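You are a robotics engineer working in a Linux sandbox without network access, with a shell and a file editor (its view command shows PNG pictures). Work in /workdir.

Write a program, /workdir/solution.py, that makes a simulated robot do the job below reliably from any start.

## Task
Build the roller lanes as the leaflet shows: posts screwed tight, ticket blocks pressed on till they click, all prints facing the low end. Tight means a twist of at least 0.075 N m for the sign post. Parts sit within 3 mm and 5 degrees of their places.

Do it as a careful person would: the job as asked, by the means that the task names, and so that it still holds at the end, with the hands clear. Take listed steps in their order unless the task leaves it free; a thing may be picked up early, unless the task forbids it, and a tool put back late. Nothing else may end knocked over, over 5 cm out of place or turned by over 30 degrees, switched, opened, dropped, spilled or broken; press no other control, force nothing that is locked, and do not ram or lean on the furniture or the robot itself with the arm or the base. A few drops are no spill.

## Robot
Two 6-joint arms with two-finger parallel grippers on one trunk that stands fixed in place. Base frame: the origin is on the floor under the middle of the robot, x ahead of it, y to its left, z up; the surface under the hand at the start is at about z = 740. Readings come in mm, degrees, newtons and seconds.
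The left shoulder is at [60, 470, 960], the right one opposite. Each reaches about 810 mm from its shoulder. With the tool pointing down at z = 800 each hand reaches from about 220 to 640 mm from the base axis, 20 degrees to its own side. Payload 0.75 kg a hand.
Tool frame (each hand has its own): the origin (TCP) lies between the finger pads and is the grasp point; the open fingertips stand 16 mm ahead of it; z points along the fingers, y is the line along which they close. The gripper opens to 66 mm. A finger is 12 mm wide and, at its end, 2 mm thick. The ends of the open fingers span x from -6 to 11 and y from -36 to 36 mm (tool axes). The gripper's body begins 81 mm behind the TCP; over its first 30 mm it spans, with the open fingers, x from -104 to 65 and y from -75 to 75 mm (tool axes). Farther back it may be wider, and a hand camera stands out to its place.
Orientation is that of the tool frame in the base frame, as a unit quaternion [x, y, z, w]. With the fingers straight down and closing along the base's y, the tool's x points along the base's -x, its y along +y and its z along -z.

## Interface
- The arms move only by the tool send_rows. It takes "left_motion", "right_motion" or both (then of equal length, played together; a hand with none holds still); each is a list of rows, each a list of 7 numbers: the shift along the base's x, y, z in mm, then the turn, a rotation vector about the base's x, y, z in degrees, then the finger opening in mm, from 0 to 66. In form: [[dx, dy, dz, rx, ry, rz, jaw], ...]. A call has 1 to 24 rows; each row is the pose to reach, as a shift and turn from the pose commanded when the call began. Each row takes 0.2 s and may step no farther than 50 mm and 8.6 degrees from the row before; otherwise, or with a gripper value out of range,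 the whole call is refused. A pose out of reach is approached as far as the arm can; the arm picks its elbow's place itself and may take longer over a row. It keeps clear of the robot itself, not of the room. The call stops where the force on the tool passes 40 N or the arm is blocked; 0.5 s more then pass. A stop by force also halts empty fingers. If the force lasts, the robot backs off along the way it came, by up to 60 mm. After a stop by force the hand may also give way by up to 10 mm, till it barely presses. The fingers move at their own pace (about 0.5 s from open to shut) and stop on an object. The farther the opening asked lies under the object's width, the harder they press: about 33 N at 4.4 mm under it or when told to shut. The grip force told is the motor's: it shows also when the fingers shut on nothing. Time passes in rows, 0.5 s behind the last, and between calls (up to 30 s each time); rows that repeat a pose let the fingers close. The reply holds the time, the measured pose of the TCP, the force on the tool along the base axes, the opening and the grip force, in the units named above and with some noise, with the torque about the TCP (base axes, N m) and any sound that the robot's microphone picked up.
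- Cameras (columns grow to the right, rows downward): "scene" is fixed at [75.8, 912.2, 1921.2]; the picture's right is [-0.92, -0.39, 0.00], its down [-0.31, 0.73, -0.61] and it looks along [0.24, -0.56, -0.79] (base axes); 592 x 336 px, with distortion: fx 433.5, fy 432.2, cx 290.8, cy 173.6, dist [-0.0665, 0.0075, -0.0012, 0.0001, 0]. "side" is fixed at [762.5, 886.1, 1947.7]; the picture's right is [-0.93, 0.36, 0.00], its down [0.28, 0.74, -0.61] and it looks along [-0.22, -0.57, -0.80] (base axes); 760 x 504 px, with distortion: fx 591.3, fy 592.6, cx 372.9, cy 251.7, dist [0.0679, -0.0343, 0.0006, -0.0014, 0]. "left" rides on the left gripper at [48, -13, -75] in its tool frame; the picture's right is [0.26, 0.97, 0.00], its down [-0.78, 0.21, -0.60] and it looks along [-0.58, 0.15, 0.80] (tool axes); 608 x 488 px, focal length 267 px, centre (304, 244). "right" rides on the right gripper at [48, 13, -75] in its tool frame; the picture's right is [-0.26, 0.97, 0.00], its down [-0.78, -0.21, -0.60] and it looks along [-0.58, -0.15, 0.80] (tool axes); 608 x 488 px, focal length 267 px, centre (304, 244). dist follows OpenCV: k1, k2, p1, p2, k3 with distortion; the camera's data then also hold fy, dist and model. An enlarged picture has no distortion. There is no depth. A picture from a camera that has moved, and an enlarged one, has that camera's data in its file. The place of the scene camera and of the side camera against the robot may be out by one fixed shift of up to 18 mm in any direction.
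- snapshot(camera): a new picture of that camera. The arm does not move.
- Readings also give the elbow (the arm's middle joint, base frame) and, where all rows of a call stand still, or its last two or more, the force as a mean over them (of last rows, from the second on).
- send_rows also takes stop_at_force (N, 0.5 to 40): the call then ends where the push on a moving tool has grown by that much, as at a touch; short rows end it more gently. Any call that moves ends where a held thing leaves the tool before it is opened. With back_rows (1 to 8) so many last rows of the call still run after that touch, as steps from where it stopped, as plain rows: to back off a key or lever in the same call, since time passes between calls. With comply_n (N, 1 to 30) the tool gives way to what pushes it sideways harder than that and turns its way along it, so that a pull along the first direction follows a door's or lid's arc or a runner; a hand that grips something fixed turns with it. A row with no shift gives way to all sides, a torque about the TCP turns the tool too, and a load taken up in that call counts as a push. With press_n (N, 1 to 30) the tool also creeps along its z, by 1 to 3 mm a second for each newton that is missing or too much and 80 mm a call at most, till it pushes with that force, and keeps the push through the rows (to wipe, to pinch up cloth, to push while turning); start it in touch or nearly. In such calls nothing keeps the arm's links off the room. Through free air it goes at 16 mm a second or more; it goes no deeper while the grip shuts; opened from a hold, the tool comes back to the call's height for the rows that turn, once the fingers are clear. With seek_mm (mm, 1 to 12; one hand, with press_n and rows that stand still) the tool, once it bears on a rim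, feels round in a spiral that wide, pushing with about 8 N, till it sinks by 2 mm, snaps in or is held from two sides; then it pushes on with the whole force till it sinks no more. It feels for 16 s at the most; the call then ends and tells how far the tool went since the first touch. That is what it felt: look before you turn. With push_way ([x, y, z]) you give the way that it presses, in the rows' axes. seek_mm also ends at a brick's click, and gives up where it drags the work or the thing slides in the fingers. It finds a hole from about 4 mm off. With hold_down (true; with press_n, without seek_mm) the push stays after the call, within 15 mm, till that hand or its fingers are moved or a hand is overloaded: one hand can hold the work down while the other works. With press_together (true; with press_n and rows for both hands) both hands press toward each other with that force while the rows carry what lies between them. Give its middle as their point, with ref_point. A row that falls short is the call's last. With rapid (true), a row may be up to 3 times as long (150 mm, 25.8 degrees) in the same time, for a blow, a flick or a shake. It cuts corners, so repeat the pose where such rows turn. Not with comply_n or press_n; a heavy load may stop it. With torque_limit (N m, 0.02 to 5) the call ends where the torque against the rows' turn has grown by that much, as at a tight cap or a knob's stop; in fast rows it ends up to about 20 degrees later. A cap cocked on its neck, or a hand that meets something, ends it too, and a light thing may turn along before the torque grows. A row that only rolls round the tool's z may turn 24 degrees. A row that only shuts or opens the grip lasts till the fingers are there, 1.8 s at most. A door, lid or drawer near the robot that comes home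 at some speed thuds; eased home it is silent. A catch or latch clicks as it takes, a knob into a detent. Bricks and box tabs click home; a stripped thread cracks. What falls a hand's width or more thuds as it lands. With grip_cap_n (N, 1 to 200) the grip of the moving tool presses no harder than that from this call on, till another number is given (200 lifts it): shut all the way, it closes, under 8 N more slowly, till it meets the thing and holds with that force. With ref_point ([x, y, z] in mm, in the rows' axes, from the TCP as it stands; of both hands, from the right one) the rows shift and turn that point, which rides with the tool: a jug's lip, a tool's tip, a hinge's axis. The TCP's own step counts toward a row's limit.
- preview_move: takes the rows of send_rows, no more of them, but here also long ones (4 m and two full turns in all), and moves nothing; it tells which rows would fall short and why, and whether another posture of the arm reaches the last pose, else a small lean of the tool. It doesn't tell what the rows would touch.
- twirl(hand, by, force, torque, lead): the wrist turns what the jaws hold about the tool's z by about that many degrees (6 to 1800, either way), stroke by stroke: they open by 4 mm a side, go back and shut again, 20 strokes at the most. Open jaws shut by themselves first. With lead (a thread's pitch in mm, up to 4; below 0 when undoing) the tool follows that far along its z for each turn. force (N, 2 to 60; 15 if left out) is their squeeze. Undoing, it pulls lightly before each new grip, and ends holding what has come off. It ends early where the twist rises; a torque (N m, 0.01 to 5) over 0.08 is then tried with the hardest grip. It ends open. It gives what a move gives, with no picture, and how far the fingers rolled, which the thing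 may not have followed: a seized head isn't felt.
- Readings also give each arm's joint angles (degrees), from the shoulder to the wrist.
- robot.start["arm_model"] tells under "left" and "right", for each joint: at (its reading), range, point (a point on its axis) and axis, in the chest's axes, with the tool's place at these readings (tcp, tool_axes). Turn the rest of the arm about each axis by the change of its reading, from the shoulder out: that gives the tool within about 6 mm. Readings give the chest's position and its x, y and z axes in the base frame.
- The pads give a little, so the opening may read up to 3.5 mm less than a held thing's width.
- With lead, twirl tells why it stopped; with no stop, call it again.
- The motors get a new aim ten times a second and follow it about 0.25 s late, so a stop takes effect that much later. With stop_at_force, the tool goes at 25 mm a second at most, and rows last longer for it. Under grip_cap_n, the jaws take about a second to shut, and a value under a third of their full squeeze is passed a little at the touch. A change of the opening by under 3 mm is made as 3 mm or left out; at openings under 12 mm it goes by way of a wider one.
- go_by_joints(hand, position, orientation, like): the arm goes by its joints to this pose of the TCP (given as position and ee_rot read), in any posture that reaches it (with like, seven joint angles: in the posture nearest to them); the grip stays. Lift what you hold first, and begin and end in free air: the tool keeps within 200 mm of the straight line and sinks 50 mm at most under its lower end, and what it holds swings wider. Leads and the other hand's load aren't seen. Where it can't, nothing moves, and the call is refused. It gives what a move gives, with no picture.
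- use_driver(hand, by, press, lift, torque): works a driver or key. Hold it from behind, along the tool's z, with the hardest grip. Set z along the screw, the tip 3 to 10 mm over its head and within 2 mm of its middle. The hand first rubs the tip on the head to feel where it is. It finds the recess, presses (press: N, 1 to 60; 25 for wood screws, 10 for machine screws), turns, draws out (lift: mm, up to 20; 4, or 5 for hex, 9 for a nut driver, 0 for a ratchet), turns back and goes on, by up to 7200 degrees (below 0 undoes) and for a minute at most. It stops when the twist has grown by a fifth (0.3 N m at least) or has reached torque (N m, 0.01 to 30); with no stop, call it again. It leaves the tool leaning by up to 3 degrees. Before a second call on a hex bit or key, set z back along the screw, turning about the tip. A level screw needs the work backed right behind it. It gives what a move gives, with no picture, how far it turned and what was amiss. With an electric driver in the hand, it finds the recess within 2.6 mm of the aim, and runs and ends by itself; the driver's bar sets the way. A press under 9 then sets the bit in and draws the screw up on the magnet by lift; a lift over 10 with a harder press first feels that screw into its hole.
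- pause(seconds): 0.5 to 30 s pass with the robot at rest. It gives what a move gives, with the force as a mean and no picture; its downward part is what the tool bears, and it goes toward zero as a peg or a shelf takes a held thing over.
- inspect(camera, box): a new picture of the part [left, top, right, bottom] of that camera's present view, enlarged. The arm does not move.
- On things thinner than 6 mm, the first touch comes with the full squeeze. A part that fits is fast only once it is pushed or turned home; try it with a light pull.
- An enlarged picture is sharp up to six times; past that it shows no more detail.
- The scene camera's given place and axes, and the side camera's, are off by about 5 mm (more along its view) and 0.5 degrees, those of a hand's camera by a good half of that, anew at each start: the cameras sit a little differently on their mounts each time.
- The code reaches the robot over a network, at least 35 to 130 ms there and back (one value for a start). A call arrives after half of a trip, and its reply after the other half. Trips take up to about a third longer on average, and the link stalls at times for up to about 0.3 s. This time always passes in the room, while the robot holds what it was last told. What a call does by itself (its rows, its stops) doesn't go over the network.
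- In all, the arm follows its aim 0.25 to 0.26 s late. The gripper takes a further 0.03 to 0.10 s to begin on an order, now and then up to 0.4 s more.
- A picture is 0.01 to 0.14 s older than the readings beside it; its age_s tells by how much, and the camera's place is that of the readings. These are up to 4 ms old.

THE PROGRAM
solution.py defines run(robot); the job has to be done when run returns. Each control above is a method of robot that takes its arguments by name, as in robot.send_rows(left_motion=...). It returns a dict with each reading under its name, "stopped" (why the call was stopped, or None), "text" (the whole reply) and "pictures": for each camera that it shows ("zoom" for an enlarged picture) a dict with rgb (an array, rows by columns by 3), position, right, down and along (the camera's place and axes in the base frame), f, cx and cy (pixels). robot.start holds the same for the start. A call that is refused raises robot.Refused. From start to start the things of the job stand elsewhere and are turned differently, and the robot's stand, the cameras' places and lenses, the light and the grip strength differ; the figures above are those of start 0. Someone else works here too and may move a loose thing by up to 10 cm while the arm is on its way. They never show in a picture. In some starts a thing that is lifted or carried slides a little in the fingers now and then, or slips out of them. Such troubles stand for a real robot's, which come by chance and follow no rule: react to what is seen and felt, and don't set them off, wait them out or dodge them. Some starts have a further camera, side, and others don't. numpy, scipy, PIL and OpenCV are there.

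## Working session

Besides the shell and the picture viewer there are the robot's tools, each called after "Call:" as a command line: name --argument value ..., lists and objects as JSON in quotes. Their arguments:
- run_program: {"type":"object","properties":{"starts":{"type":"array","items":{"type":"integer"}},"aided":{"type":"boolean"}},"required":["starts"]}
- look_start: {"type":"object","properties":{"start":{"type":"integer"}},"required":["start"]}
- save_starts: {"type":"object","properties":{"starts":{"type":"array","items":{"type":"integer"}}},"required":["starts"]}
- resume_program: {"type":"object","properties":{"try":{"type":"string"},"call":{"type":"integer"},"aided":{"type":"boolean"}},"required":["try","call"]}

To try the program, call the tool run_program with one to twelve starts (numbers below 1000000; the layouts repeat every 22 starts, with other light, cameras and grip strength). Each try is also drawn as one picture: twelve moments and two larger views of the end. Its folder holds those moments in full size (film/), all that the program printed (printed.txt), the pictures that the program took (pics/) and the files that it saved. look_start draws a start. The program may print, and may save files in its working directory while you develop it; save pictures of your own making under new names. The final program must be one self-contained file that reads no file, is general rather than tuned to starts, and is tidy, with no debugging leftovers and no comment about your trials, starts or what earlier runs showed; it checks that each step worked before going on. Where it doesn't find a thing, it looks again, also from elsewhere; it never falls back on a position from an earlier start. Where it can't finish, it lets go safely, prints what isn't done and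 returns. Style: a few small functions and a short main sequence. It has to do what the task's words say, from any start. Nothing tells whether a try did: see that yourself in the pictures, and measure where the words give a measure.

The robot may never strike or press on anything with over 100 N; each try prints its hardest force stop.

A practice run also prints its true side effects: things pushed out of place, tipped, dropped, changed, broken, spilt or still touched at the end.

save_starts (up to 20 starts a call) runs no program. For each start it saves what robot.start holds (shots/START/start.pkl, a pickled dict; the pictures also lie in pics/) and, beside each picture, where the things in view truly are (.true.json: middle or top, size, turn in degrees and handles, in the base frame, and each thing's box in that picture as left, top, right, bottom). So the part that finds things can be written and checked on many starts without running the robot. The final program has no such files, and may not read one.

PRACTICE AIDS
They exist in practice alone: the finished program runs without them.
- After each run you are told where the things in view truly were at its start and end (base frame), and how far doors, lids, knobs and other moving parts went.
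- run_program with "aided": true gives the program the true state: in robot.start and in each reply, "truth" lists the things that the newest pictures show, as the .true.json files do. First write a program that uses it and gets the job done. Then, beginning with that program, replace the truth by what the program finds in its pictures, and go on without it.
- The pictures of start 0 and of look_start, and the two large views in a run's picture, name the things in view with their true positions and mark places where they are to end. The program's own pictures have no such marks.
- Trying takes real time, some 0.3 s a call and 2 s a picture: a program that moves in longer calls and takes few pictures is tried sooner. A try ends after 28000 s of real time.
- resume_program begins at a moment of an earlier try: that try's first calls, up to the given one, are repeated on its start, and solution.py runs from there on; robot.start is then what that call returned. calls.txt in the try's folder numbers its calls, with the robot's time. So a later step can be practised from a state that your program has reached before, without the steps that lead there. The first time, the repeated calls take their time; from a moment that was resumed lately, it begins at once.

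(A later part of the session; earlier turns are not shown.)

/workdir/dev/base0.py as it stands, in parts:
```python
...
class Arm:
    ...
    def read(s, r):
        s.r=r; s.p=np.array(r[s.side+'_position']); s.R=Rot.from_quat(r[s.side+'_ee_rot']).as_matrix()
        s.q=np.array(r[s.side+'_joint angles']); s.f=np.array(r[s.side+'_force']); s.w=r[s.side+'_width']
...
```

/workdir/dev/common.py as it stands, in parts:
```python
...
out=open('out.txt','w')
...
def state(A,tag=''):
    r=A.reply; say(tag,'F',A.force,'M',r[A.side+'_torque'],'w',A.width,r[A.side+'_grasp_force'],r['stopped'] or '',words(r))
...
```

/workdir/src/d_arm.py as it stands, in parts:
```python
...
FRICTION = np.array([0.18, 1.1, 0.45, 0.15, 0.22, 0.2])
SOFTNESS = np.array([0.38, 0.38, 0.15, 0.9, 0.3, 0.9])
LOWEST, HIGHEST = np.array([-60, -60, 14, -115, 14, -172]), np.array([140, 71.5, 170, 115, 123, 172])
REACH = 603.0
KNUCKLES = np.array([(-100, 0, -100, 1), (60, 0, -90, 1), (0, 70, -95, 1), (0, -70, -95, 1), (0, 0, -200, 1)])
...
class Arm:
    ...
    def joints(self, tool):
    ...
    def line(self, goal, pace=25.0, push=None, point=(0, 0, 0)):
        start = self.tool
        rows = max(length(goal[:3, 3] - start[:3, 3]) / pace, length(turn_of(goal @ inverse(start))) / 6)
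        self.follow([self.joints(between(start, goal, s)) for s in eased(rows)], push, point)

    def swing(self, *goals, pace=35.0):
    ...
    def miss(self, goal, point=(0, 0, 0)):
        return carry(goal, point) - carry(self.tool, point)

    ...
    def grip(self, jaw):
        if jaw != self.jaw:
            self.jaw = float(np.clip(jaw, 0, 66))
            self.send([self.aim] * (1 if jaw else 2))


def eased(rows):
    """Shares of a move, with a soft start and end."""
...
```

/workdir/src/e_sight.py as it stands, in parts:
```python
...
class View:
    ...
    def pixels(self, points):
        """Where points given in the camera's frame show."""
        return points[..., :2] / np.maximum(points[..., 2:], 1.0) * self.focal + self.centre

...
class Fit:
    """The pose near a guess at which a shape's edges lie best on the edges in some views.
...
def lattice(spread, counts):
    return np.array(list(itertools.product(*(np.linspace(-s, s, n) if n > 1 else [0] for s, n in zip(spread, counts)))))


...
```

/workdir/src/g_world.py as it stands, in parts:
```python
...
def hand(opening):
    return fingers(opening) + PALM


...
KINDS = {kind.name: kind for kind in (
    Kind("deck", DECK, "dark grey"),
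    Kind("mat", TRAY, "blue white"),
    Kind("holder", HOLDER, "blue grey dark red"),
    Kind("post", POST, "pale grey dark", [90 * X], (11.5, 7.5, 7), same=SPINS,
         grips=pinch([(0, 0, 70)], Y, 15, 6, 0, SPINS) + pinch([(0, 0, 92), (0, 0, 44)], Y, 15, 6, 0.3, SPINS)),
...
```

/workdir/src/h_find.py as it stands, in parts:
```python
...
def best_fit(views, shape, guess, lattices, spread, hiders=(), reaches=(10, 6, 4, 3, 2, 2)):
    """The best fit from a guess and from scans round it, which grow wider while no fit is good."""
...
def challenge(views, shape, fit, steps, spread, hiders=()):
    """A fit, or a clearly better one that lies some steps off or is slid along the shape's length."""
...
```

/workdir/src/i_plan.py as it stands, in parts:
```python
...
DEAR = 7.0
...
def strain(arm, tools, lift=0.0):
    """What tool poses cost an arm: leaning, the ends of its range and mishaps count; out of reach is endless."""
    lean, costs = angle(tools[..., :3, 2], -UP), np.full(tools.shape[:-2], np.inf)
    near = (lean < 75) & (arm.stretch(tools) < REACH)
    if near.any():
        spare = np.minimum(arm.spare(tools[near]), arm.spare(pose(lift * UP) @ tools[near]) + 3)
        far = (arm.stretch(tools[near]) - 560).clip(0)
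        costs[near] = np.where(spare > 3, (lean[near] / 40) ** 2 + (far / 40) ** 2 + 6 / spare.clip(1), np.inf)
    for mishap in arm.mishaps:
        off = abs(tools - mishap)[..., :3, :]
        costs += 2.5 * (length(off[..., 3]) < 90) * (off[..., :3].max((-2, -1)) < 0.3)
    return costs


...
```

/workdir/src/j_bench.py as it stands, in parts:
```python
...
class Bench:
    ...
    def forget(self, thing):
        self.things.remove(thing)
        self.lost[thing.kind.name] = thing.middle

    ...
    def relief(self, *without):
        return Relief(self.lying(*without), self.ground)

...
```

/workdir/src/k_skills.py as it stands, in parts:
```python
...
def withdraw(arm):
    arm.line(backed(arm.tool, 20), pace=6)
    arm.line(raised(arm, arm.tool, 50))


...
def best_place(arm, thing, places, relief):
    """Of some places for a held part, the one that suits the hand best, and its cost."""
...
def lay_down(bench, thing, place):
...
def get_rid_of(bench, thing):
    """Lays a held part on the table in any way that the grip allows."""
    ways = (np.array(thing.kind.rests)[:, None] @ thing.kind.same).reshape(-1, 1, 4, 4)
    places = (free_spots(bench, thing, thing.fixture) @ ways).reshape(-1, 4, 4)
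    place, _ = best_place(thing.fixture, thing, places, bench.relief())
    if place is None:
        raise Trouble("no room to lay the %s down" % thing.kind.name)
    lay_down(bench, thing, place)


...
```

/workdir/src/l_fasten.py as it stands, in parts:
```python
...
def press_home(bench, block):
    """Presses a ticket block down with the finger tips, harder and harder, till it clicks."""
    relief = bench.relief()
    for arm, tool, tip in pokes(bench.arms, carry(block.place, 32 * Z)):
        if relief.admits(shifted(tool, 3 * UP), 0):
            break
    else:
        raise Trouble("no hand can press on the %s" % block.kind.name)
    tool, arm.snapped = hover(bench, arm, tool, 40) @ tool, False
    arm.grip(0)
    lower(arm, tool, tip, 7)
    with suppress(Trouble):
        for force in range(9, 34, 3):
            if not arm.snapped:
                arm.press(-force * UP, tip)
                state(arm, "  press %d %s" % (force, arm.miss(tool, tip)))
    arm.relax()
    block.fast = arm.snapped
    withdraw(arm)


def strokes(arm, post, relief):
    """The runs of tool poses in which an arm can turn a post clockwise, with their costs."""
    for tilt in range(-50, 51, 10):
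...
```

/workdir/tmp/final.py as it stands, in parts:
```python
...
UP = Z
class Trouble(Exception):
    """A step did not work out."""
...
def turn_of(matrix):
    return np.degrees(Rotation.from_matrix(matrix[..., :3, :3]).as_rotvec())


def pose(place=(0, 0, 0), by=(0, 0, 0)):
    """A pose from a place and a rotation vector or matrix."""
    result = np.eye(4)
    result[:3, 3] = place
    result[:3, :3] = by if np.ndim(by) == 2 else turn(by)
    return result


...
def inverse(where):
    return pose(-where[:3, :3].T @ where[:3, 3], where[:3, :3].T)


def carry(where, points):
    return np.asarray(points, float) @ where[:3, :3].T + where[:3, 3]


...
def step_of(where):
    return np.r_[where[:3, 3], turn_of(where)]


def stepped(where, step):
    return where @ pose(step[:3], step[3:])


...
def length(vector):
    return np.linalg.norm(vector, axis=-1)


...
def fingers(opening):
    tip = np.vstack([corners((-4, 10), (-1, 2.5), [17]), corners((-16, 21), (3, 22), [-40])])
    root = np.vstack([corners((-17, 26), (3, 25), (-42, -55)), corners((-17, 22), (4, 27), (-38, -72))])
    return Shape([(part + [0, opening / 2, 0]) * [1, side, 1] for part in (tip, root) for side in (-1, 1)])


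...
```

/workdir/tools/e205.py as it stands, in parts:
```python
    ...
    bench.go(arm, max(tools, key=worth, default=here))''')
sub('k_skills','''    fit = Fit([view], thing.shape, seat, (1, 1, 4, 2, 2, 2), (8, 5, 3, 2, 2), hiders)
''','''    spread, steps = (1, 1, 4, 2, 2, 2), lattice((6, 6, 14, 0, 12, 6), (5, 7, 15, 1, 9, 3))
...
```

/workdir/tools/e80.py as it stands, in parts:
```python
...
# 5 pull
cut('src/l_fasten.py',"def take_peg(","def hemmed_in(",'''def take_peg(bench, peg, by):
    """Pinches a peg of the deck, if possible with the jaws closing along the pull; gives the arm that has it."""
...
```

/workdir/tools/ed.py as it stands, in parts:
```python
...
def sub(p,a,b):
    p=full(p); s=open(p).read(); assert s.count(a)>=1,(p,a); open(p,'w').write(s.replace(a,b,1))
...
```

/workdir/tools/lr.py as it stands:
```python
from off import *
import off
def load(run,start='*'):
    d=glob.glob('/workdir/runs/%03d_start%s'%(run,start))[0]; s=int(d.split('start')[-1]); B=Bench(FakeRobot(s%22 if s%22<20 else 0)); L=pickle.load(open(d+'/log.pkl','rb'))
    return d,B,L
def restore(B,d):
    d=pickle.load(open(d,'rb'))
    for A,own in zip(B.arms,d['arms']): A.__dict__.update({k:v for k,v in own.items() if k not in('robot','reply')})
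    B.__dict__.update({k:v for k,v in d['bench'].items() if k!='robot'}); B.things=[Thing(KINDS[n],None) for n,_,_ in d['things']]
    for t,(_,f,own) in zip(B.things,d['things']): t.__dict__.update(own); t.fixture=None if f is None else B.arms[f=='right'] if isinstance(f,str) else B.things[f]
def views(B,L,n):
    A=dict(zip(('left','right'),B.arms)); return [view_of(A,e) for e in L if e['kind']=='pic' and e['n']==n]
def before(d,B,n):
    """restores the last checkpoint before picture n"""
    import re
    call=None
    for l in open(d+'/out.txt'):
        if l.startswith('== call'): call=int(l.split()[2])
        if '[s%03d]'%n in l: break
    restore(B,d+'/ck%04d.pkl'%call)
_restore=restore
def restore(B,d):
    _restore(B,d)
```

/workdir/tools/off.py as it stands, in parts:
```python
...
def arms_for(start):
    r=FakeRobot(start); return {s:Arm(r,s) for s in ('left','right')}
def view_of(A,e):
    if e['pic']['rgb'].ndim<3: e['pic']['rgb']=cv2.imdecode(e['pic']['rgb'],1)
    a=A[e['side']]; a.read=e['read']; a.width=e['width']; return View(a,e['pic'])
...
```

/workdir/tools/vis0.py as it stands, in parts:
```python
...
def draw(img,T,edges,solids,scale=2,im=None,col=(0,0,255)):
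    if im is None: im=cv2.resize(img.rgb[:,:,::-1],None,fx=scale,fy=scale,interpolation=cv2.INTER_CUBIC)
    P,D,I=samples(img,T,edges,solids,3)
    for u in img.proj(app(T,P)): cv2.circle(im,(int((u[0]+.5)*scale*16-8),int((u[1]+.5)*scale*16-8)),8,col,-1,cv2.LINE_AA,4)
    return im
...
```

```bash
cd /workdir/tools; cat > t96.py <<'E'
from lr import *
C=pickle.load(open('/workdir/tmp/handovers.pkl','rb')); A=arms_for(0); res=[]; ims=[]
for c in C:
    a=A[c['pic']['side']]; a.__dict__.update(c['arm']); v=view_of(A,c['pic']); kind=KINDS[c['kind']]; hid=[(hand(round(c['gw'])),c['gtool'])]
    spread=(2.5,2.5,2.5,1.5,1.5,1.5)
    fit=best_fit([v],kind.shape,c['prior'],[lattice((5,5,5,0,0,0),(9,9,9,1,1,1))],spread,hid,(8,5,3,2,2))
    f2=challenge([v],kind.shape,fit,lattice((8,8,8,0,0,0),(11,11,11,1,1,1)),spread,hid)
    off=lambda p:length(carry(p,kind.middle)-carry(c['prior'],kind.middle))
    res.append((c['share'],fit.share,f2.share,off(c['old']),off(fit.place),off(f2.place)))
    if length(carry(f2.place,kind.middle)-carry(c['old'],kind.middle))>2 or f2.share<0.7 or off(f2.place)>5:
        print(c['name'],c['n'],c['kind'],np.array(res[-1]),c['count'],f2.count); ims.append(draw(v,[(kind.shape,f2.place)],1,hiders=hid))
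print(np.mean(res,0))
ims=ims[:12]; ims+=[0*ims[0]]*(-len(ims)%4); cv2.imwrite('/workdir/tmp/m.jpg',cv2.resize(np.vstack([np.hstack(ims[i:i+4]) for i in range(0,len(ims),4)]),None,fx=.75,fy=.75))
E
time python3 t96.py
```

```text
036_start44 104 yellow block [0.76 0.85 0.85 3.96 4.95 4.95] 77 87
036_start44 130 header [0.67 0.72 0.72 5.04 2.22 2.22] 94 98
036_start45 81 yellow block [0.78 0.76 0.85 1.96 1.89 1.83] 75 77
036_start45 83 yellow block [0.97 0.88 0.88 1.85 4.01 4.01] 77 108
036_start45 93 orange block [0.9  0.92 0.92 4.62 5.08 5.08] 83 123
036_start46 113 orange block [0.79 0.8  0.8  7.93 8.04 8.04] 105 106
036_start54 93 yellow block [0.92 0.94 0.94 5.06 5.31 5.31] 59 46
036_start54 125 header [0.77 0.75 0.83 0.95 1.37 6.91] 96 105
036_start56 110 yellow block [0.79 0.91 0.91 4.95 4.36 4.36] 85 136
037_start60 169 stop [ 0.63  0.29  0.63 11.84  8.96 11.06] 78 77
039_start115 99 orange block [ 0.91  0.6   0.87  7.83  4.58 10.28] 92 125
039_start66 79 rail [0.82 0.84 0.84 3.53 2.91 2.91] 102 123
039_start70 13 post [1.   1.   1.   3.22 4.31 4.31] 42 41
039_start70 118 header [0.7  0.69 0.69 3.53 4.48 4.48] 92 96
039_start73 86 yellow block [0.83 0.81 0.89 6.48 5.62 9.02] 58 81
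040_start71 108 yellow block [0.94 0.78 0.94 3.95 1.02 5.66] 120 120
040_start73 113 yellow block [0.64 0.8  0.8  2.88 5.15 5.15] 57 70
040_start74 137 header [ 0.69  0.46  0.71 12.71  1.9  15.46] 117 121
[0.86 0.85 0.87 2.54 2.44 2.72]
real	0m25.522s
user	0m24.938s
sys	0m0.735s
```

```bash
cd /workdir/tools; cat > t97.py <<'E'
from lr import *
C=pickle.load(open('/workdir/tmp/handovers.pkl','rb')); A=arms_for(0); ims=[]
for c in C:
    if (c['name'],c['n']) not in (('040_start74',137),('037_start60',169),('036_start54',125)): continue
    a=A[c['pic']['side']]; a.__dict__.update(c['arm']); v=view_of(A,c['pic']); kind=KINDS[c['kind']]; hid=[(hand(round(c['gw'])),c['gtool'])]
    im=draw(v,[(kind.shape,c['prior'])],1,hiders=hid); im=draw(v,[(fingers(round(c['gw'])),c['gtool'])],1,im,(0,255,0)); ims.append(im)
cv2.imwrite('/workdir/tmp/m.jpg',np.hstack(ims))
E
python3 t97.py
```

```text
Traceback (most recent call last):
  File "/workdir/tools/t97.py", line 6, in <module>
    im=draw(v,[(kind.shape,c['prior'])],1,hiders=hid); im=draw(v,[(fingers(round(c['gw'])),c['gtool'])],1,im,(0,255,0)); ims.append(im)
                                                          ~~~~^^^^^^^^^^^^^^^^^^^^^^^^^^^^^^^^^^^^^^^^^^^^^^^^^^^^^^^^^
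  File "/workdir/tools/off.py", line 19, in draw
    P,D=view.samples(shape,where,hiders,4/scale*1.5)
        ~~~~~~~~~~~~^^^^^^^^^^^^^^^^^^^^^^^^^^^^^^^^
  File "/workdir/src/e_sight.py", line 68, in samples
    marks = np.arange(step / 2, ends[-1], step)
                                ~~~~^^^^
IndexError: index -1 is out of bounds for axis 0 with size 0
```

View /workdir/tmp/m.jpg

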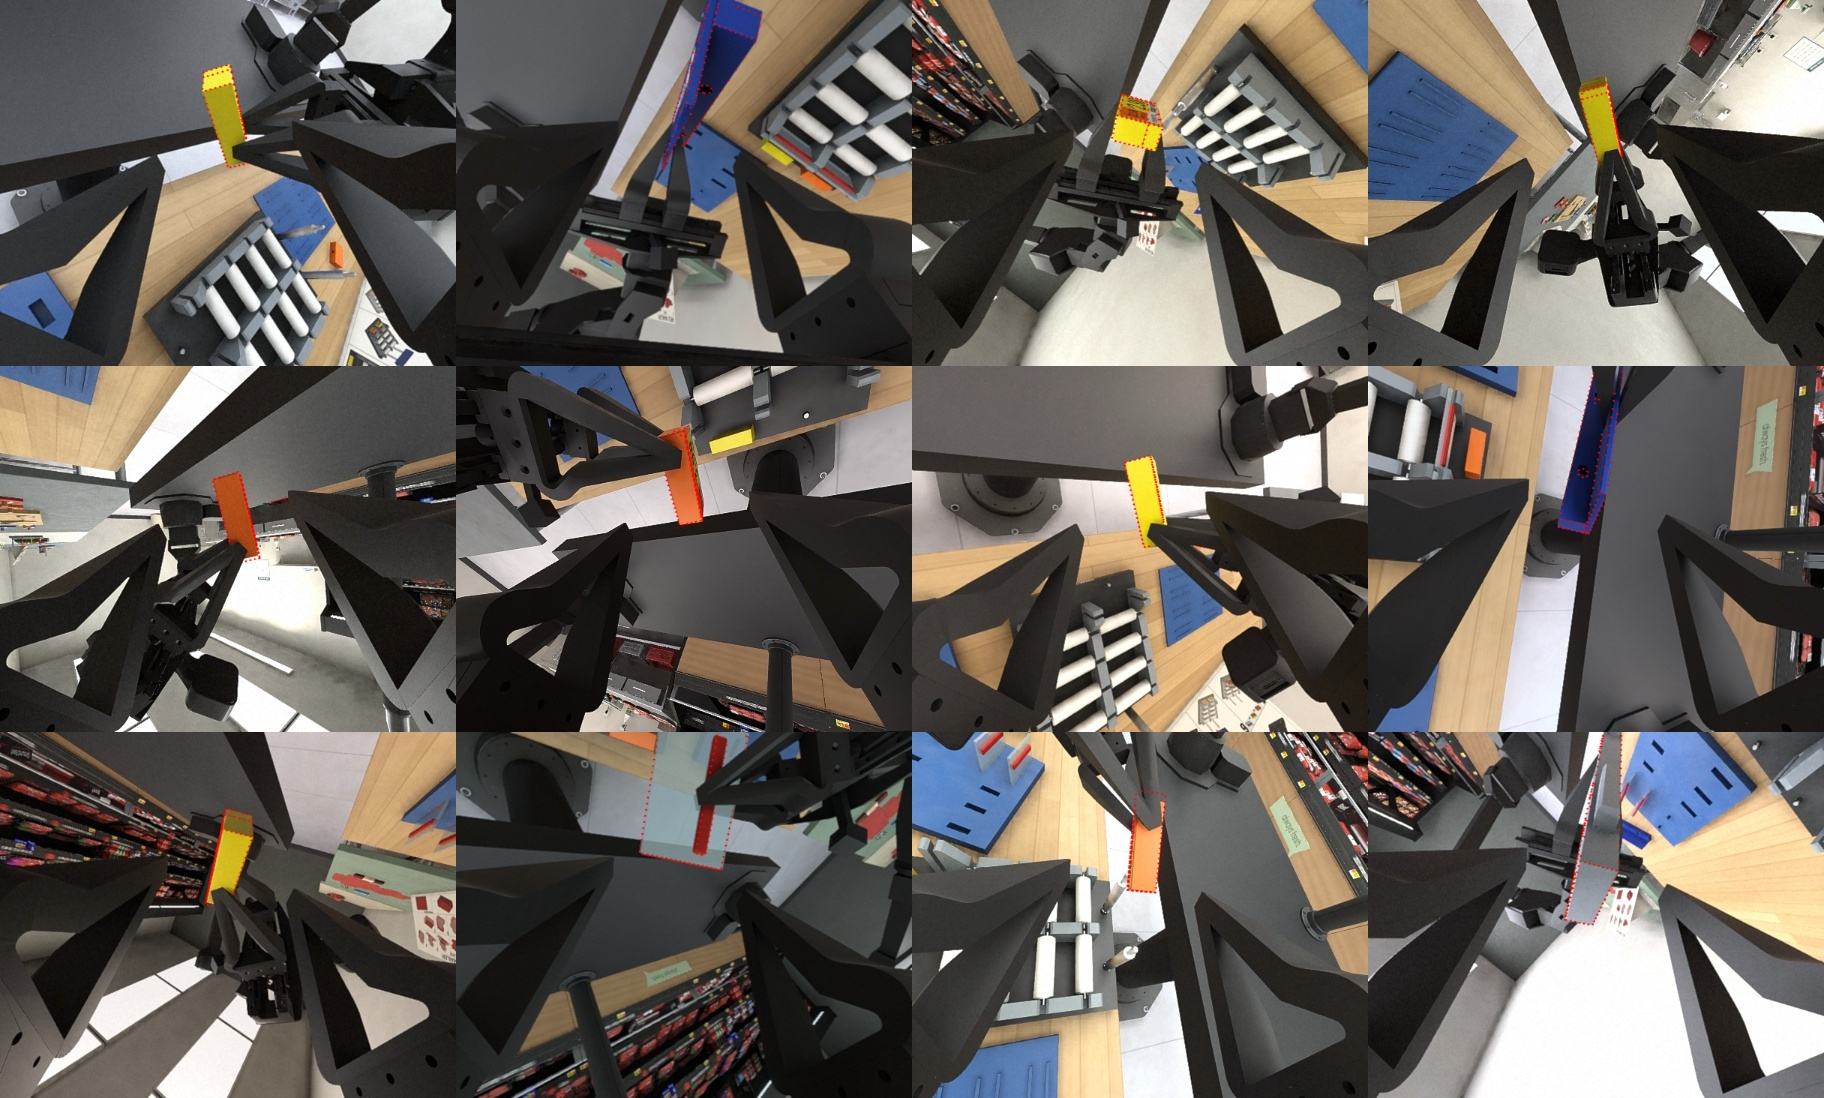

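```bash
cd /workdir/tools; python3 - <<'E'
s=open('t97.py').read()
s=s.replace("im=draw(v,[(fingers(round(c['gw'])),c['gtool'])],1,im,(0,255,0)); ","[cv2.circle(im,tuple(map(int,u)),1,(0,255,0),-1) for u in v.pixels(carry(inverse(v.camera)@c['gtool'],fingers(round(c['gw'])).cloud))]; ")
open('t97.py','w').write(s)
E
python3 t97.py
```

```text
(no output)
```

View /workdir/tmp/m.jpg

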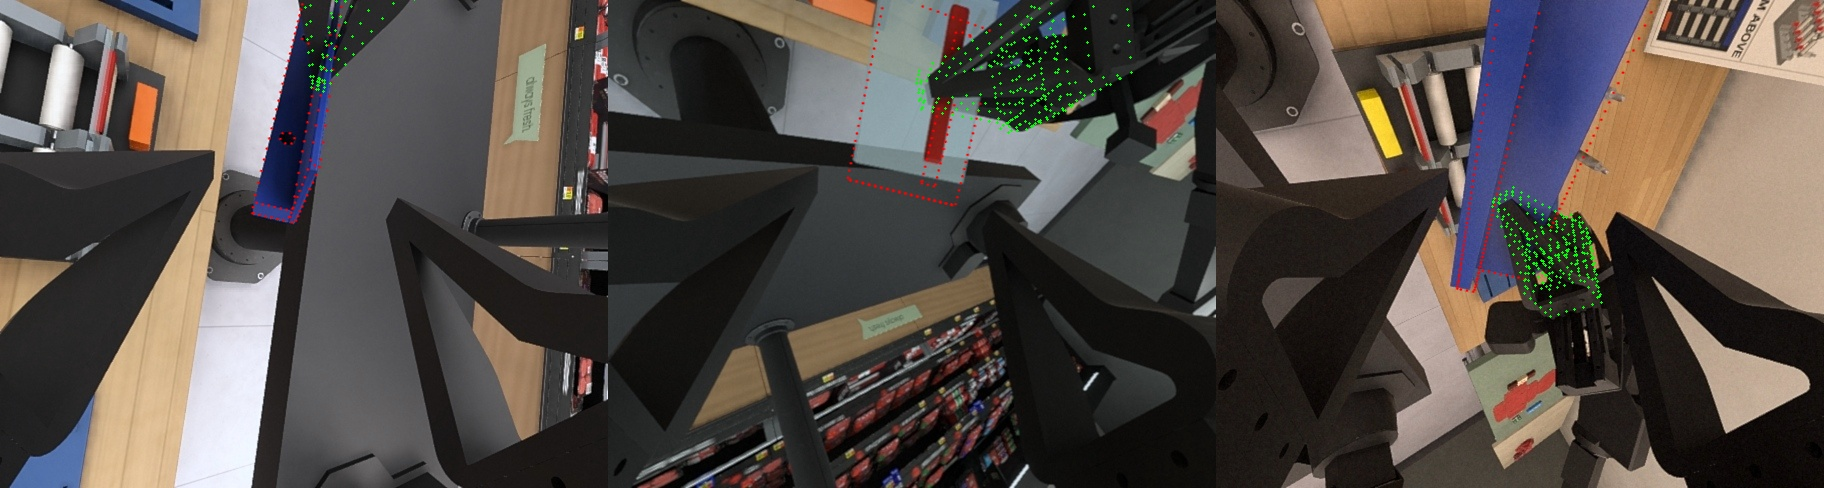

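```bash
cd /workdir/tools; cat ../src/c_parts.py; cat > t97.py <<'E'
from lr import *
C=pickle.load(open('/workdir/tmp/handovers.pkl','rb')); A=arms_for(0); ims=[]
for c in C:
    if (c['name'],c['n']) not in (('040_start74',137),): continue
    a=A[c['pic']['side']]; a.__dict__.update(c['arm']); v=view_of(A,c['pic']); kind=KINDS[c['kind']]; hid=[(hand(round(c['gw'])),c['gtool'])]
    F=[Fit([v],kind.shape,stepped(c['prior'],s),(2.5,2.5,2.5,3,1.5,1.5),(8,5,3,2,2),hid) for s in lattice((0,4,4,6,0,0),(1,5,5,5,1,1))]
    F.sort(key=lambda f:-f.share)
    for f in F[:8]: print(f.share,f.count,step_of(inverse(c['prior'])@f.place))
    for f in F[:1]: ims.append(draw(v,[(kind.shape,f.place)],3,hiders=hid)[:1000,600:1400])
cv2.imwrite('/workdir/tmp/m.jpg',np.hstack(ims))
E
python3 t97.py
```

```text
# ---------------------------------------------------------------- the gripper and the parts

@lru_cache(maxsize=64)
def fingers(opening):
    tip = np.vstack([corners((-4, 10), (-1, 2.5), [17]), corners((-16, 21), (3, 22), [-40])])
    root = np.vstack([corners((-17, 26), (3, 25), (-42, -55)), corners((-17, 22), (4, 27), (-38, -72))])
    return Shape([(part + [0, opening / 2, 0]) * [1, side, 1] for part in (tip, root) for side in (-1, 1)])


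def rail_top():
    points = [(-105, 53), (-102.5, 55.5), (-99, 55.5), (-96.5, 53), (-96.5, 5), (-91.5, 5), (-91.5, 53),
              (-89, 55.5), (-83, 55.5)]
    for y, z in AXLES:
        points += [(y - 6, z + 13.5), (y - 3.5, z + 11), (y - 3.5, z - 3), (y + 3.5, z - 3), (y + 3.5, z + 11),
                   (y + 6, z + 13.5)]
    return points + [(102.5, 46.5), (105, 44)]


DECK_TOP, HOLDER_TOP, TRAY_TOP = TABLE + 21.0, TABLE + 16.0, TABLE + 6.0
LANES, RAIL_LINES, STUD_LINE, PIN_LINE, STOP_LINE = (-48, 48), (-96, 0, 96), 126, -127, -94
AXLES = [(-60 + 48 * k, 18 + 5 * k) for k in range(4)]

STUD, PIN = round_part((4, 0), (4, 10.5), (3, 11.5)), round_part((4, 0), (4, 10), (2.5, 14))
DECK = sum([rectangle((x - 5.5, x + 5.5), ys, 0) for x in RAIL_LINES for ys in ((37.5, 82.5), (-79.5, -50.5))]
           + [peg.at(flat(x, y, 0)) for peg, y in ((STUD, STUD_LINE), (PIN, PIN_LINE)) for x in LANES],
           box((-112, 112), (-140, 140), (-18, 0)))
HOLDER = box((-20, 240), (-110, 110), (-16, 0))
RIBS = Shape([corners((-92, 92), (-95, 95), (0, 8.9))])
TRAY = box((-100, 100), (-125, 125), (0, 6)) + RIBS
RAIL = comb(8, rail_top(), 0)
POST = round_part((7.5, 0), (7.5, 100)) + round_part((4, 100), (4, 115.5), (2.5, 119))
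STOP = box((-46, 46), (-2, 2), (0, 60)) + box((-39, 39), (-4.4, 4.4), (38.2, 45.8))
ROLLER = (round_part((9.5, -38.5), (11, -37), (11, 37), (9.5, 38.5))
          + round_part((3, 38.5), (3, 46)) + round_part((3, -46), (3, -38.5))).at(pose(by=(0, 90, 0)))
LABEL = (loop([(-27.4, -9, 1.8), (27.4, -9, 1.8), (27.4, -9, 30), (-27.4, -9, 30)])
         + lines([((-27.4, -9, 10.4), (-7.2, -9, 10.4)), ((-7.2, -9, 8.4), (27.4, -9, 8.4))]))
SEAM = corners((-30, 30), (-9, 9), [10])[[0, 1, 3, 2]]
BLOCK = box((-30, 30), (-9, 9), (0, 32)) + LABEL + lines(zip(SEAM, SEAM[1:])) + loop(ring(4.3, 0))
HEADER = sum([loop(ring(4.3, z) + [x, 0, 0]) for x in LANES for z in (0, 12)],
             box((-95, 95), (-14, -10), (0, 50)) + box((-95, 95), (-10, 10), (0, 12)))
0.7846607669616519 266 [-0.44 10.67 -3.15  8.04 -1.03  0.36]
0.7662721893491125 259 [ 0.43 10.81 -3.11  8.08 -1.02  0.32]
0.7633136094674556 258 [-0.45 10.85 -3.13  8.07 -1.01  0.27]
0.7602339181286549 260 [ 0.41 10.79 -3.12  8.08 -1.01  0.38]
0.7560975609756098 186 [ 0.62 13.18 -1.7  -1.32 -1.06  0.68]
0.7551020408163265 185 [ 1.19 13.27 -1.68 -1.32 -1.06  0.8 ]
0.7489711934156379 182 [ 0.47 13.18 -1.7  -1.34 -1.05  0.6 ]
0.7459016393442623 182 [ 1.33 12.96 -1.68 -1.36 -1.06  0.89]
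```

View /workdir/tmp/m.jpg

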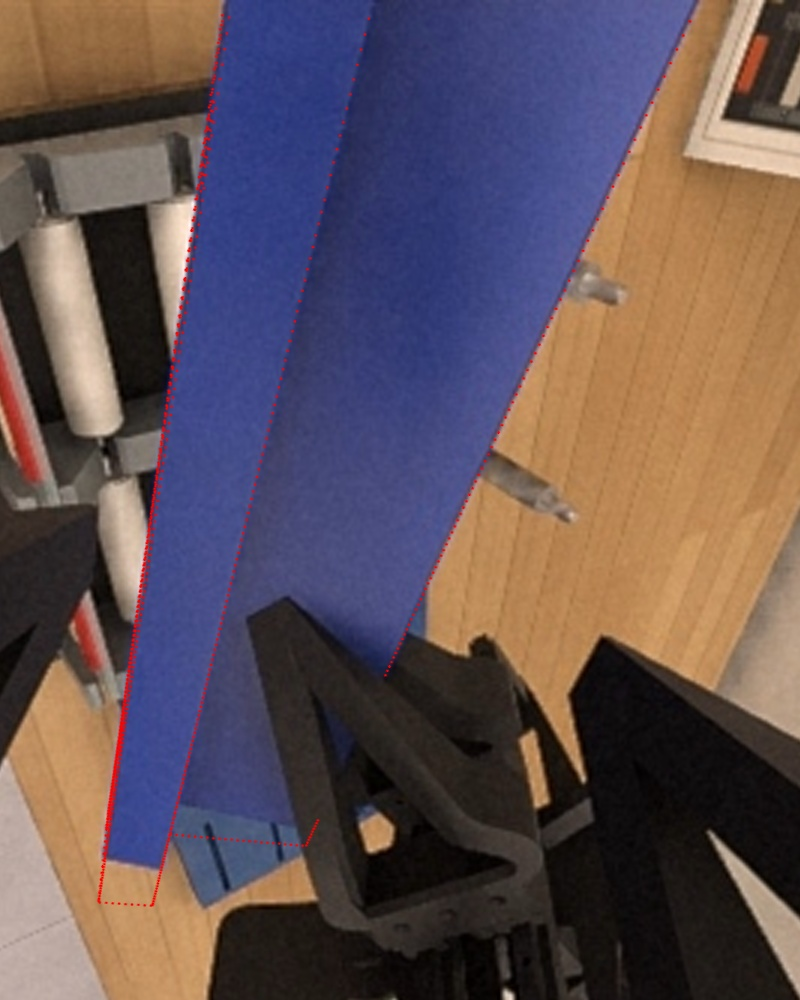

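```bash
cd /workdir; sed -n 505,545p runs/040_start93/out.txt | cut -c1-170; cat > tools/t98.py <<'E'
import glob,re,numpy as np
np.set_printoptions(precision=1,suppress=True,linewidth=200)
V=lambda l:np.array(re.search(r'\[([^\]]*)\]',l)[1].split(),float)
for f in sorted(glob.glob('/workdir/runs/0[34]*_start*/out.txt')):
    if int(f.split('/')[-2][:3])<36: continue
    L=[l for l in open(f) if not l.strip().startswith(('<','challenged','[s'))]
    for i,l in enumerate(L):
        if l.startswith('  press 9'):
            j=i
            while L[j+1].startswith('  press'): j+=1
            seat=[x for x in L[:i] if x.startswith('  seat')][-1]; low=[x for x in L[:i] if x.startswith('  lowered')]
            print(f.split('/')[-2][1:].replace('start',''),'ins',V(low[-2]),'seat',seat.split()[3],V(seat),'touch',V(low[-1]),'9:',V(l),L[j].split()[1],V(L[j]),'TROUBLE' if 'TROUBLE' in L[j+1] else '')
E
python3 tools/t98.py | tr -s ' '
```

```text
    [s112]
  part yellow block 0.78 80 [-0.44 -1.44  0.92 -0.15  0.2   0.  ]
    [s113]
  at grip [ 1.03 -0.04  1.2 ]
  at grip again [ 1.04 -0.12  2.37]
  shut F [2.8 2.3 2.1] M [-0.15, 0.13, 0.1] w 16.8 33.0  
  has it F [2.8 2.3 2.1] M [-0.15, 0.13, 0.1] w 16.8 33.0  
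insert right 2.9
  held yellow block 0.98 56 [-0.15  0.28  0.42  0.02 -1.45 -0.  ]
    [s114]
  fixture deck 1 0.79 478 [-0.19 -0.16  2.41  0.03  0.27  0.07]
    [s115]
  over [-0.75 -0.69 -2.69] [0.05 0.15 0.07]
    stage 9.0 [ 0.41 -0.08 -0.02] [3.9 3.5 1.9]
    stage 3.0 [ 0.57 -0.51 -2.81] [-7.2 -5.4  4.9]
    stage -3.0 [-0.69 -2.1  -8.65] [-11.5  -9.6   9.1]
  lowered [-1.01 -4.24 -2.45] F [15.8 12.1  9.4] M [-0.18, 0.17, 0.16] w 16.8 32.9  
  fixture deck 1 0.79 715 [-0.21  0.44  1.9   0.2   0.2  -0.07]
    [s116]
  seat yellow block 0.67 86 [ 0.11 -1.63  2.03 -1.19 -0.06  0.95]
    [s117]
  AUDIT deck [3.52 5.49 0.   0.   0.   0.53] []
== call 923 clock 1702.3 real 1500 yellow block
  fixture deck 1 0.57 273 [ 0.3   0.01  1.4   0.08  0.18 -0.14]
    [s118]
  over [ 0.15 -0.49  0.29] [ 0.15 -0.15 -0.18]
    stage 2.0 [-1.44 -1.8  -4.08] [ 0.8 -0.2  5.6]
  lowered [-1.44 -1.8  -6.08] F [ 0.8 -0.2  5.6] M [-0.15, 0.2, -0.05] w 0.0 25.5  
  press 9 [-3.74 -1.95 -5.48] F [-6.2 -6.4 16.9] M [0.14, -0.29, 0.02] w 0.0 25.8  
  press 12 [-6.2  -1.24 -5.03] F [-1.1 -2.2 20.2] M [-0.04, 0.03, -0.08] w 0.0 25.5  
  press 15 [-9.09 -0.26 -3.95] F [-1.6 -3.6 22.5] M [0.19, -0.16, 0.01] w 0.0 26.5  
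  press 18 [-12.46   1.09  -3.1 ] F [ 1.  -1.4 25.6] M [0.04, -0.01, -0.03] w 0.0 26.7  
  press 21 [-14.21   1.07  -2.53] F [-0.4 -2.2 30. ] M [0.34, 0.18, 0.04] w 0.0 27.6  
  press 24 [-16.12   1.59  -1.8 ] F [-1.5 -3.1 33.5] M [0.41, 0.29, -0.04] w 0.0 27.7  
  press 27 [-17.95   2.21  -0.89] F [-3.5 -5.3 35.7] M [0.68, 0.13, -0.03] w 0.0 27.6  
    <940> stops so far: 1, the hardest at 40 N | stopped in row 3 (right hand): the force on the tool passed its limit at 40 N (the readings are from after the stop); the
    <941> stops so far: 1, the hardest at 40 N
    <942> stops so far: 1, the hardest at 40 N
    <943> stops so far: 1, the hardest at 40 N
TROUBLE the yellow block isn't fast [('build', 2156)]
    [s119]
36_45 ins [0.7 0.2 1.8] seat 0.86 [-0.4 0.3 -0. -1.5 -0.2 2.7] touch [-0.2 -1.6 0.5] 9: [-0.3 -1.2 1.7] 9 [-0.3 -1.2 1.7] 
36_45 ins [1.9 0.4 1.9] seat 0.77 [-0.2 0.4 1.1 2. -0.3 0.5] touch [-0.3 -0.5 -0.2] 9: [-0.4 -0.4 0.4] 15 [-0.7 -0.2 1.5] 
36_46 ins [-0.9 -0.3 -0. ] seat 0.99 [ 0.3 1.1 0.7 0. 0. -0.1] touch [ 0. 0.3 -2.1] 9: [ 0.2 -0.2 -2.1] 12 [ 0.5 -0.5 -1.3] 
36_46 ins [-0.5 -0.7 0.1] seat 0.77 [0.4 0.9 1.3 2. 0.8 2.3] touch [-0.4 -1.2 -0.9] 9: [ 0.1 -1. -0.6] 12 [ 0.4 -0.9 0.3] 
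36_50 ins [-1.1 -0.4 0.9] seat 0.81 [ 0.2 0.9 0.5 -0.4 -0.3 0.4] touch [-0.1 1.4 0.1] 9: [0.3 1. 1.3] 9 [0.3 1. 1.3] 
36_52 ins [-1.4 -0.9 0.3] seat 0.73 [ 0.4 0.4 1.6 0.8 -0. -0.3] touch [ 0.2 -0.5 0.6] 9: [0.1 0. 1.8] 9 [0.1 0. 1.8] 
36_52 ins [-0.8 0.3 -3.5] seat 1.00 [ 0.3 0.3 2.6 -0.3 -0.5 -1.1] touch [-1.1 -0.5 0.2] 9: [-1. -0.2 0.2] 15 [-0.8 0. 1.1] 
36_54 ins [-0.3 -1. 0.5] seat 1.00 [ 0.2 -0.1 0.1 -1.6 -0.2 -0.3] touch [-1.1 1.2 -0.1] 9: [-0.8 0.9 0.4] 12 [-0.8 0.6 1.3] 
36_56 ins [ 0.8 -1.2 3.8] seat 0.93 [-0.2 0.3 0.6 -0.9 -0.1 -0.6] touch [ 0.8 -0.9 2.2] 9: [ 2.5 -1.6 6.6] 9 [ 2.5 -1.6 6.6] 
37_58 ins [-0.7 -0.8 0.4] seat 1.00 [ 0.2 0.3 0.2 -0.3 -0.3 0.9] touch [-0.6 0.5 -1. ] 9: [-0.5 -0.2 0.2] 9 [-0.5 -0.2 0.2] 
37_58 ins [-0.6 -0.3 0.4] seat 0.76 [ 0.4 0. 2. -0.5 -0.7 -0.2] touch [-0.8 -0.3 -1. ] 9: [-0.8 0.5 0.4] 9 [-0.8 0.5 0.4] 
37_60 ins [-0.3 -0.5 0.2] seat 1.00 [-0.1 0.5 -0.4 -1. -0.6 1.6] touch [-0.3 0.7 -0.5] 9: [-0.1 0. 0.7] 9 [-0.1 0. 0.7] 
37_60 ins [-1.1 -0.8 0.2] seat 0.91 [ 0.2 0.6 -0.9 -0.8 -0.1 0.4] touch [-0.3 -0.6 -1.2] 9: [-0.1 -0.1 0.1] 9 [-0.1 -0.1 0.1] 
37_62 ins [0. 0.9 1.1] seat 0.74 [-0.1 0.1 -0. 0.9 -0.1 0.8] touch [-0.2 0.2 1. ] 9: [-0.2 1. 1.7] 15 [0. 1. 3.] 
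37_63 ins [-0.5 -0.5 -0.9] seat 0.96 [ 0.3 -0.1 -0.1 -2. 0.6 -0.2] touch [-0. -0.5 -1.9] 9: [ 0.3 0.1 -0.9] 9 [ 0.3 0.1 -0.9] 
37_63 ins [-0.9 -0.9 0.3] seat 0.87 [-0.2 0.8 0.6 0.6 -0.2 2.5] touch [ 0.4 0.2 -0.9] 9: [0.8 1.3 0.3] 9 [0.8 1.3 0.3] 
37_71 ins [-0.5 -2.9 -1.9] seat 0.70 [ 1.1 -0.2 1.1 2. 1.9 2.1] touch [-0. -1.2 0.6] 9: [ 0.4 -0.9 2.3] 9 [ 0.4 -0.9 2.3] 
37_84 ins [ 0.2 -0.5 -2.4] seat 0.74 [ 0.1 0.2 0.9 2.1 0.2 -0.8] touch [ 0. -1. 1.3] 9: [ 0.2 -0.4 3. ] 9 [ 0.2 -0.4 3. ] 
39_115 ins [ 0.8 -0.7 0.3] seat 1.00 [-0.3 -0. 0.5 -0.5 -0.4 -0.2] touch [ 0.4 -0.2 0.8] 9: [-0.3 -0.8 1.7] 12 [ 0. -0.6 2.7] 
39_66 ins [-0.5 -0.8 -0.9] seat 1.00 [-0.5 1.1 1.8 -0.3 -0.1 0.8] touch [ 0.4 -0.7 -0.4] 9: [-0.1 -0.4 0.7] 9 [-0.1 -0.4 0.7] 
39_66 ins [-0.6 -0.5 -2.4] seat 0.86 [-0.4 0.1 2.9 0.1 -0.8 -0.3] touch [-0.8 -1.3 -1. ] 9: [-1.2 -1.1 -0.5] 12 [-0.9 -0.4 0.4] 
39_67 ins [ 0. -0.4 0.4] seat 0.96 [ 0.3 -0.1 0.8 -0.3 0.4 0.5] touch [-0.9 -0.5 0.2] 9: [-0.7 -0.3 1.3] 9 [-0.7 -0.3 1.3] 
39_67 ins [-0.6 -0.1 0.7] seat 1.00 [ 0.2 0.1 0.8 -0. -0.3 -0.9] touch [ 0.2 -0.5 0.8] 9: [-0.3 -0.6 1.3] 12 [-0.1 -0.2 2.4] 
39_68 ins [-0.5 0.1 0.3] seat 0.95 [ 0.5 0.7 1.4 0.6 -0.2 -1.3] touch [-0.3 0.9 -0.7] 9: [-0.3 0.4 0.6] 9 [-0.3 0.4 0.6] 
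39_69 ins [-0.9 -0. 0.4] seat 0.91 [ 0.3 0.2 -0.9 -1.4 0.2 -0.4] touch [ 0.7 -0.6 1.4] 9: [ 0.8 -0.5 1.5] 24 [ 0.7 -0.5 1.7] TROUBLE
39_69 ins [ 0.7 -0.6 1.4] seat 0.91 [ 0.3 0.2 -0.9 -1.4 0.2 -0.4] touch [ 2.1 -1.3 1.5] 9: [ 2. -1.2 1.6] 21 [ 2. -1.2 1.8] TROUBLE
39_69 ins [ 2.1 -1.3 1.5] seat 0.91 [ 0.3 0.2 -0.9 -1.4 0.2 -0.4] touch [-0.6 1.1 0.7] 9: [-0.6 1.1 0.8] 24 [-0.6 1.3 1. ] TROUBLE
39_69 ins [-0.6 1.1 0.7] seat 0.91 [ 0.3 0.2 -0.9 -1.4 0.2 -0.4] touch [-0.1 -0.2 1.1] 9: [-0.1 -0.1 1.3] 18 [-0.2 -0. 1.2] TROUBLE
39_70 ins [-0.5 0.3 -4.6] seat 0.99 [ 0. -0.1 -0.6 -2.6 0.2 0.9] touch [0.9 0.5 0.4] 9: [0.9 0.3 0.7] 15 [ 0.8 -0.4 1.5] 
39_70 ins [-0.3 0.7 -0.1] seat 0.79 [-0.2 0.9 -1. 0.9 0. 0.1] touch [ 0.1 0.9 -0.5] 9: [0.3 0.2 0.6] 9 [0.3 0.2 0.6] 
39_73 ins [-0.9 0.7 0.3] seat 0.98 [-0. -0.1 -0. -0.2 0.1 -0.5] touch [ 0.7 -0.3 0.2] 9: [ 0.7 -0.2 0.3] 24 [ 0.6 -0.2 0.4] TROUBLE
39_73 ins [ 0.7 -0.3 0.2] seat 0.98 [-0. -0.1 -0. -0.2 0.1 -0.5] touch [-0.3 -0.6 1.8] 9: [-0.5 -0.5 1.9] 21 [-0.7 -0.6 1.9] TROUBLE
39_73 ins [-0.3 -0.6 1.8] seat 0.98 [-0. -0.1 -0. -0.2 0.1 -0.5] touch [0.1 0.4 0. ] 9: [0.1 0.5 0.1] 24 [-0.1 0.5 0.2] TROUBLE
39_73 ins [0.1 0.4 0. ] seat 0.98 [-0. -0.1 -0. -0.2 0.1 -0.5] touch [-0.1 -1.2 1.9] 9: [-0.1 -1. 2. ] 27 [-0.3 -0.8 2. ] TROUBLE
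40_69 ins [-0.8 -0.8 0.1] seat 0.79 [-0.4 1.3 1.1 -0. -0.3 -1.2] touch [-0.6 -1. -0. ] 9: [-0.4 -0.5 0.9] 9 [-0.4 -0.5 0.9] 
40_71 ins [-0.7 1.3 -0.4] seat 0.74 [ 0. 0.4 0.1 1.5 -0. -2.1] touch [-1.8 0.5 -1.4] 9: [-1.9 0.1 -1. ] 12 [-1.7 -0.2 0.1] 
40_73 ins [-0.9 -0.3 0.1] seat 0.94 [-0. 0.1 1.9 -0.8 0.3 0.5] touch [ 0.6 0.7 -0. ] 9: [0.6 1.3 1. ] 9 [0.6 1.3 1. ] 
40_73 ins [-1. 0.3 -0.1] seat 0.81 [-0.2 0.1 0.7 -0. 0.1 0. ] touch [ 0.1 -0.6 -1.1] 9: [ 0.2 -0.4 -0.7] 12 [ 0.5 0.1 -0. ] 
40_74 ins [-1.2 0.1 0.3] seat 0.87 [ 0. 1.1 0.4 1.5 0.2 -0.1] touch [ 0.2 -0.5 0.2] 9: [-0. 0.2 1.4] 9 [-0. 0.2 1.4] 
40_74 ins [-0.9 -1.5 -1.8] seat 0.93 [ 0.3 0.1 0.9 0.2 -0.2 -1.9] touch [-0.1 -0.1 0.5] 9: [-0.2 -0.2 1.3] 9 [-0.2 -0.2 1.3] 
40_75 ins [-1.2 -1.4 0.7] seat 0.96 [-0. -0. 0.2 -0.4 -0. 0.5] touch [-0.4 1.2 -0.4] 9: [0.1 1. 0.1] 12 [-0.1 0.5 1.1] 
40_75 ins [-1.2 -0.2 0.5] seat 0.78 [ 0.3 0.8 0.9 1. -0.1 -1.9] touch [-0.8 0.8 -0.6] 9: [-0.6 0.3 0.1] 12 [-0.4 0.2 0.9] 
40_76 ins [-0.2 -0.5 -0.3] seat 1.00 [-0.3 1.3 1. -0.1 -0.6 0.5] touch [-0.4 0.3 0.1] 9: [0.2 0.1 1.2] 9 [0.2 0.1 1.2] 
40_76 ins [-0.9 -1.8 -0.2] seat 0.94 [-0.4 -0.2 2.7 -1.1 -0.2 0.4] touch [-1. 1. -0.8] 9: [-0.6 0.6 -0.4] 12 [-0.8 0.3 0.2] 
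40_93 ins [-1. -4.2 -2.5] seat 0.67 [ 0.1 -1.6 2. -1.2 -0.1 0.9] touch [-1.4 -1.8 -6.1] 9: [-3.7 -1.9 -5.5] 27 [-17.9 2.2 -0.9] TROUBLE
40_93 ins [-1.4 -1.8 -6.1] seat 0.67 [ 0.1 -1.6 2. -1.2 -0.1 0.9] touch [-0. -0. 3.] 9: [ 3.5 3.5 16.7] 27 [ 2.2 4. 18.1] TROUBLE
40_93 ins [-0. -0. 3.] seat 0.67 [ 0.1 -1.6 2. -1.2 -0.1 0.9] touch [ 0.5 -0.1 2.5] 9: [ 0.8 -0.3 4. ] 24 [ 7.6 -7.7 26. ] TROUBLE
```

```bash
cd /workdir; cp -r src bak/src_r40; cat tools/ed.py; cd tools; python3 - <<'E'
from ed import *
sub('d_arm','''SOFTNESS = np.array([0.38, 0.38, 0.15, 0.9, 0.3, 0.9])
''','''SOFTNESS = np.array([0.38, 0.38, 0.15, 0.9, 0.3, 0.9])
JOINT_PACE = np.array([8, 2.5, 4, 15, 15, 15])
''')
sub('d_arm','''        rows = max(length(goal[:3, 3] - start[:3, 3]) / pace, length(turn_of(goal @ inverse(start))) / 6)
''','''        rows = max(length(goal[:3, 3] - start[:3, 3]) / pace, length(turn_of(goal @ inverse(start))) / 6,
                   *abs(self.joints(goal) - self.joints(start)) / JOINT_PACE)
''')
sub('d_arm','''for s in eased(rows)]
            start = end''','''for s in eased(max(rows, *abs(end - start) / JOINT_PACE))]
            start = end''')
sub('i_plan','''        costs += 2.5 * (length(off[..., 3]) < 90) * (off[..., :3].max((-2, -1)) < 0.3)
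''','''        costs += 0.4 * (DEAR - costs).clip(0) * (length(off[..., 3]) < 90) * (off[..., :3].max((-2, -1)) < 0.3)
''')
sub('k_skills','''    arm.grip(0)
    state(arm, "  shut")''','''    with suppress(Trouble):
        arm.grip(0)
    state(arm, "  shut")''')
sub('k_skills','''    """Lays a held part on the table in any way that the grip allows."""''','''    """Lays a held part on the table in any way that the grip allows, or lets go of it as low as the hand gets."""''')
sub('k_skills','''    place, _ = best_place(thing.fixture, thing, places, bench.relief())
    if place is None:
        raise Trouble("no room to lay the %s down" % thing.kind.name)
    lay_down(bench, thing, place)
''','''    for height in (0, 3, 6, 12, 24, 36, 48):
        place, _ = best_place(thing.fixture, thing, pose(height * UP) @ places, bench.relief())
        if place is not None:
            return lay_down(bench, thing, place)
    raise Trouble("no room to lay the %s down" % thing.kind.name)
''')
sub('l_fasten','''harder and harder, till it clicks."""''','''harder and harder, till it clicks or is felt to be off its pin."""''')
sub('l_fasten','''        for force in range(9, 34, 3):
            if not arm.snapped:''','''        for force in range(9, 31, 3):
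            if not arm.snapped and length(arm.miss(tool, tip)) < 4.5:''')
sub('l_fasten','''    block.fast = arm.snapped
    withdraw(arm)
''','''    withdraw(arm)
    block.fast = arm.snapped
    if not block.fast:
        bench.forget(block)
''')
E
grep -n "Presses a ticket" ../src/l_fasten.py | awk '{print length}'
```

```text
def full(p): return '/workdir/'+(p if '/' in p else 'src/%s.py'%p)
def sub(p,a,b):
    p=full(p); s=open(p).read(); assert s.count(a)>=1,(p,a); open(p,'w').write(s.replace(a,b,1))
def cut(p,a,b,new=''):
    p=full(p); s=open(p).read(); i=s.index(a); j=s.index(b,i) if b else len(s); open(p,'w').write(s[:i]+new+s[j:])
126
```

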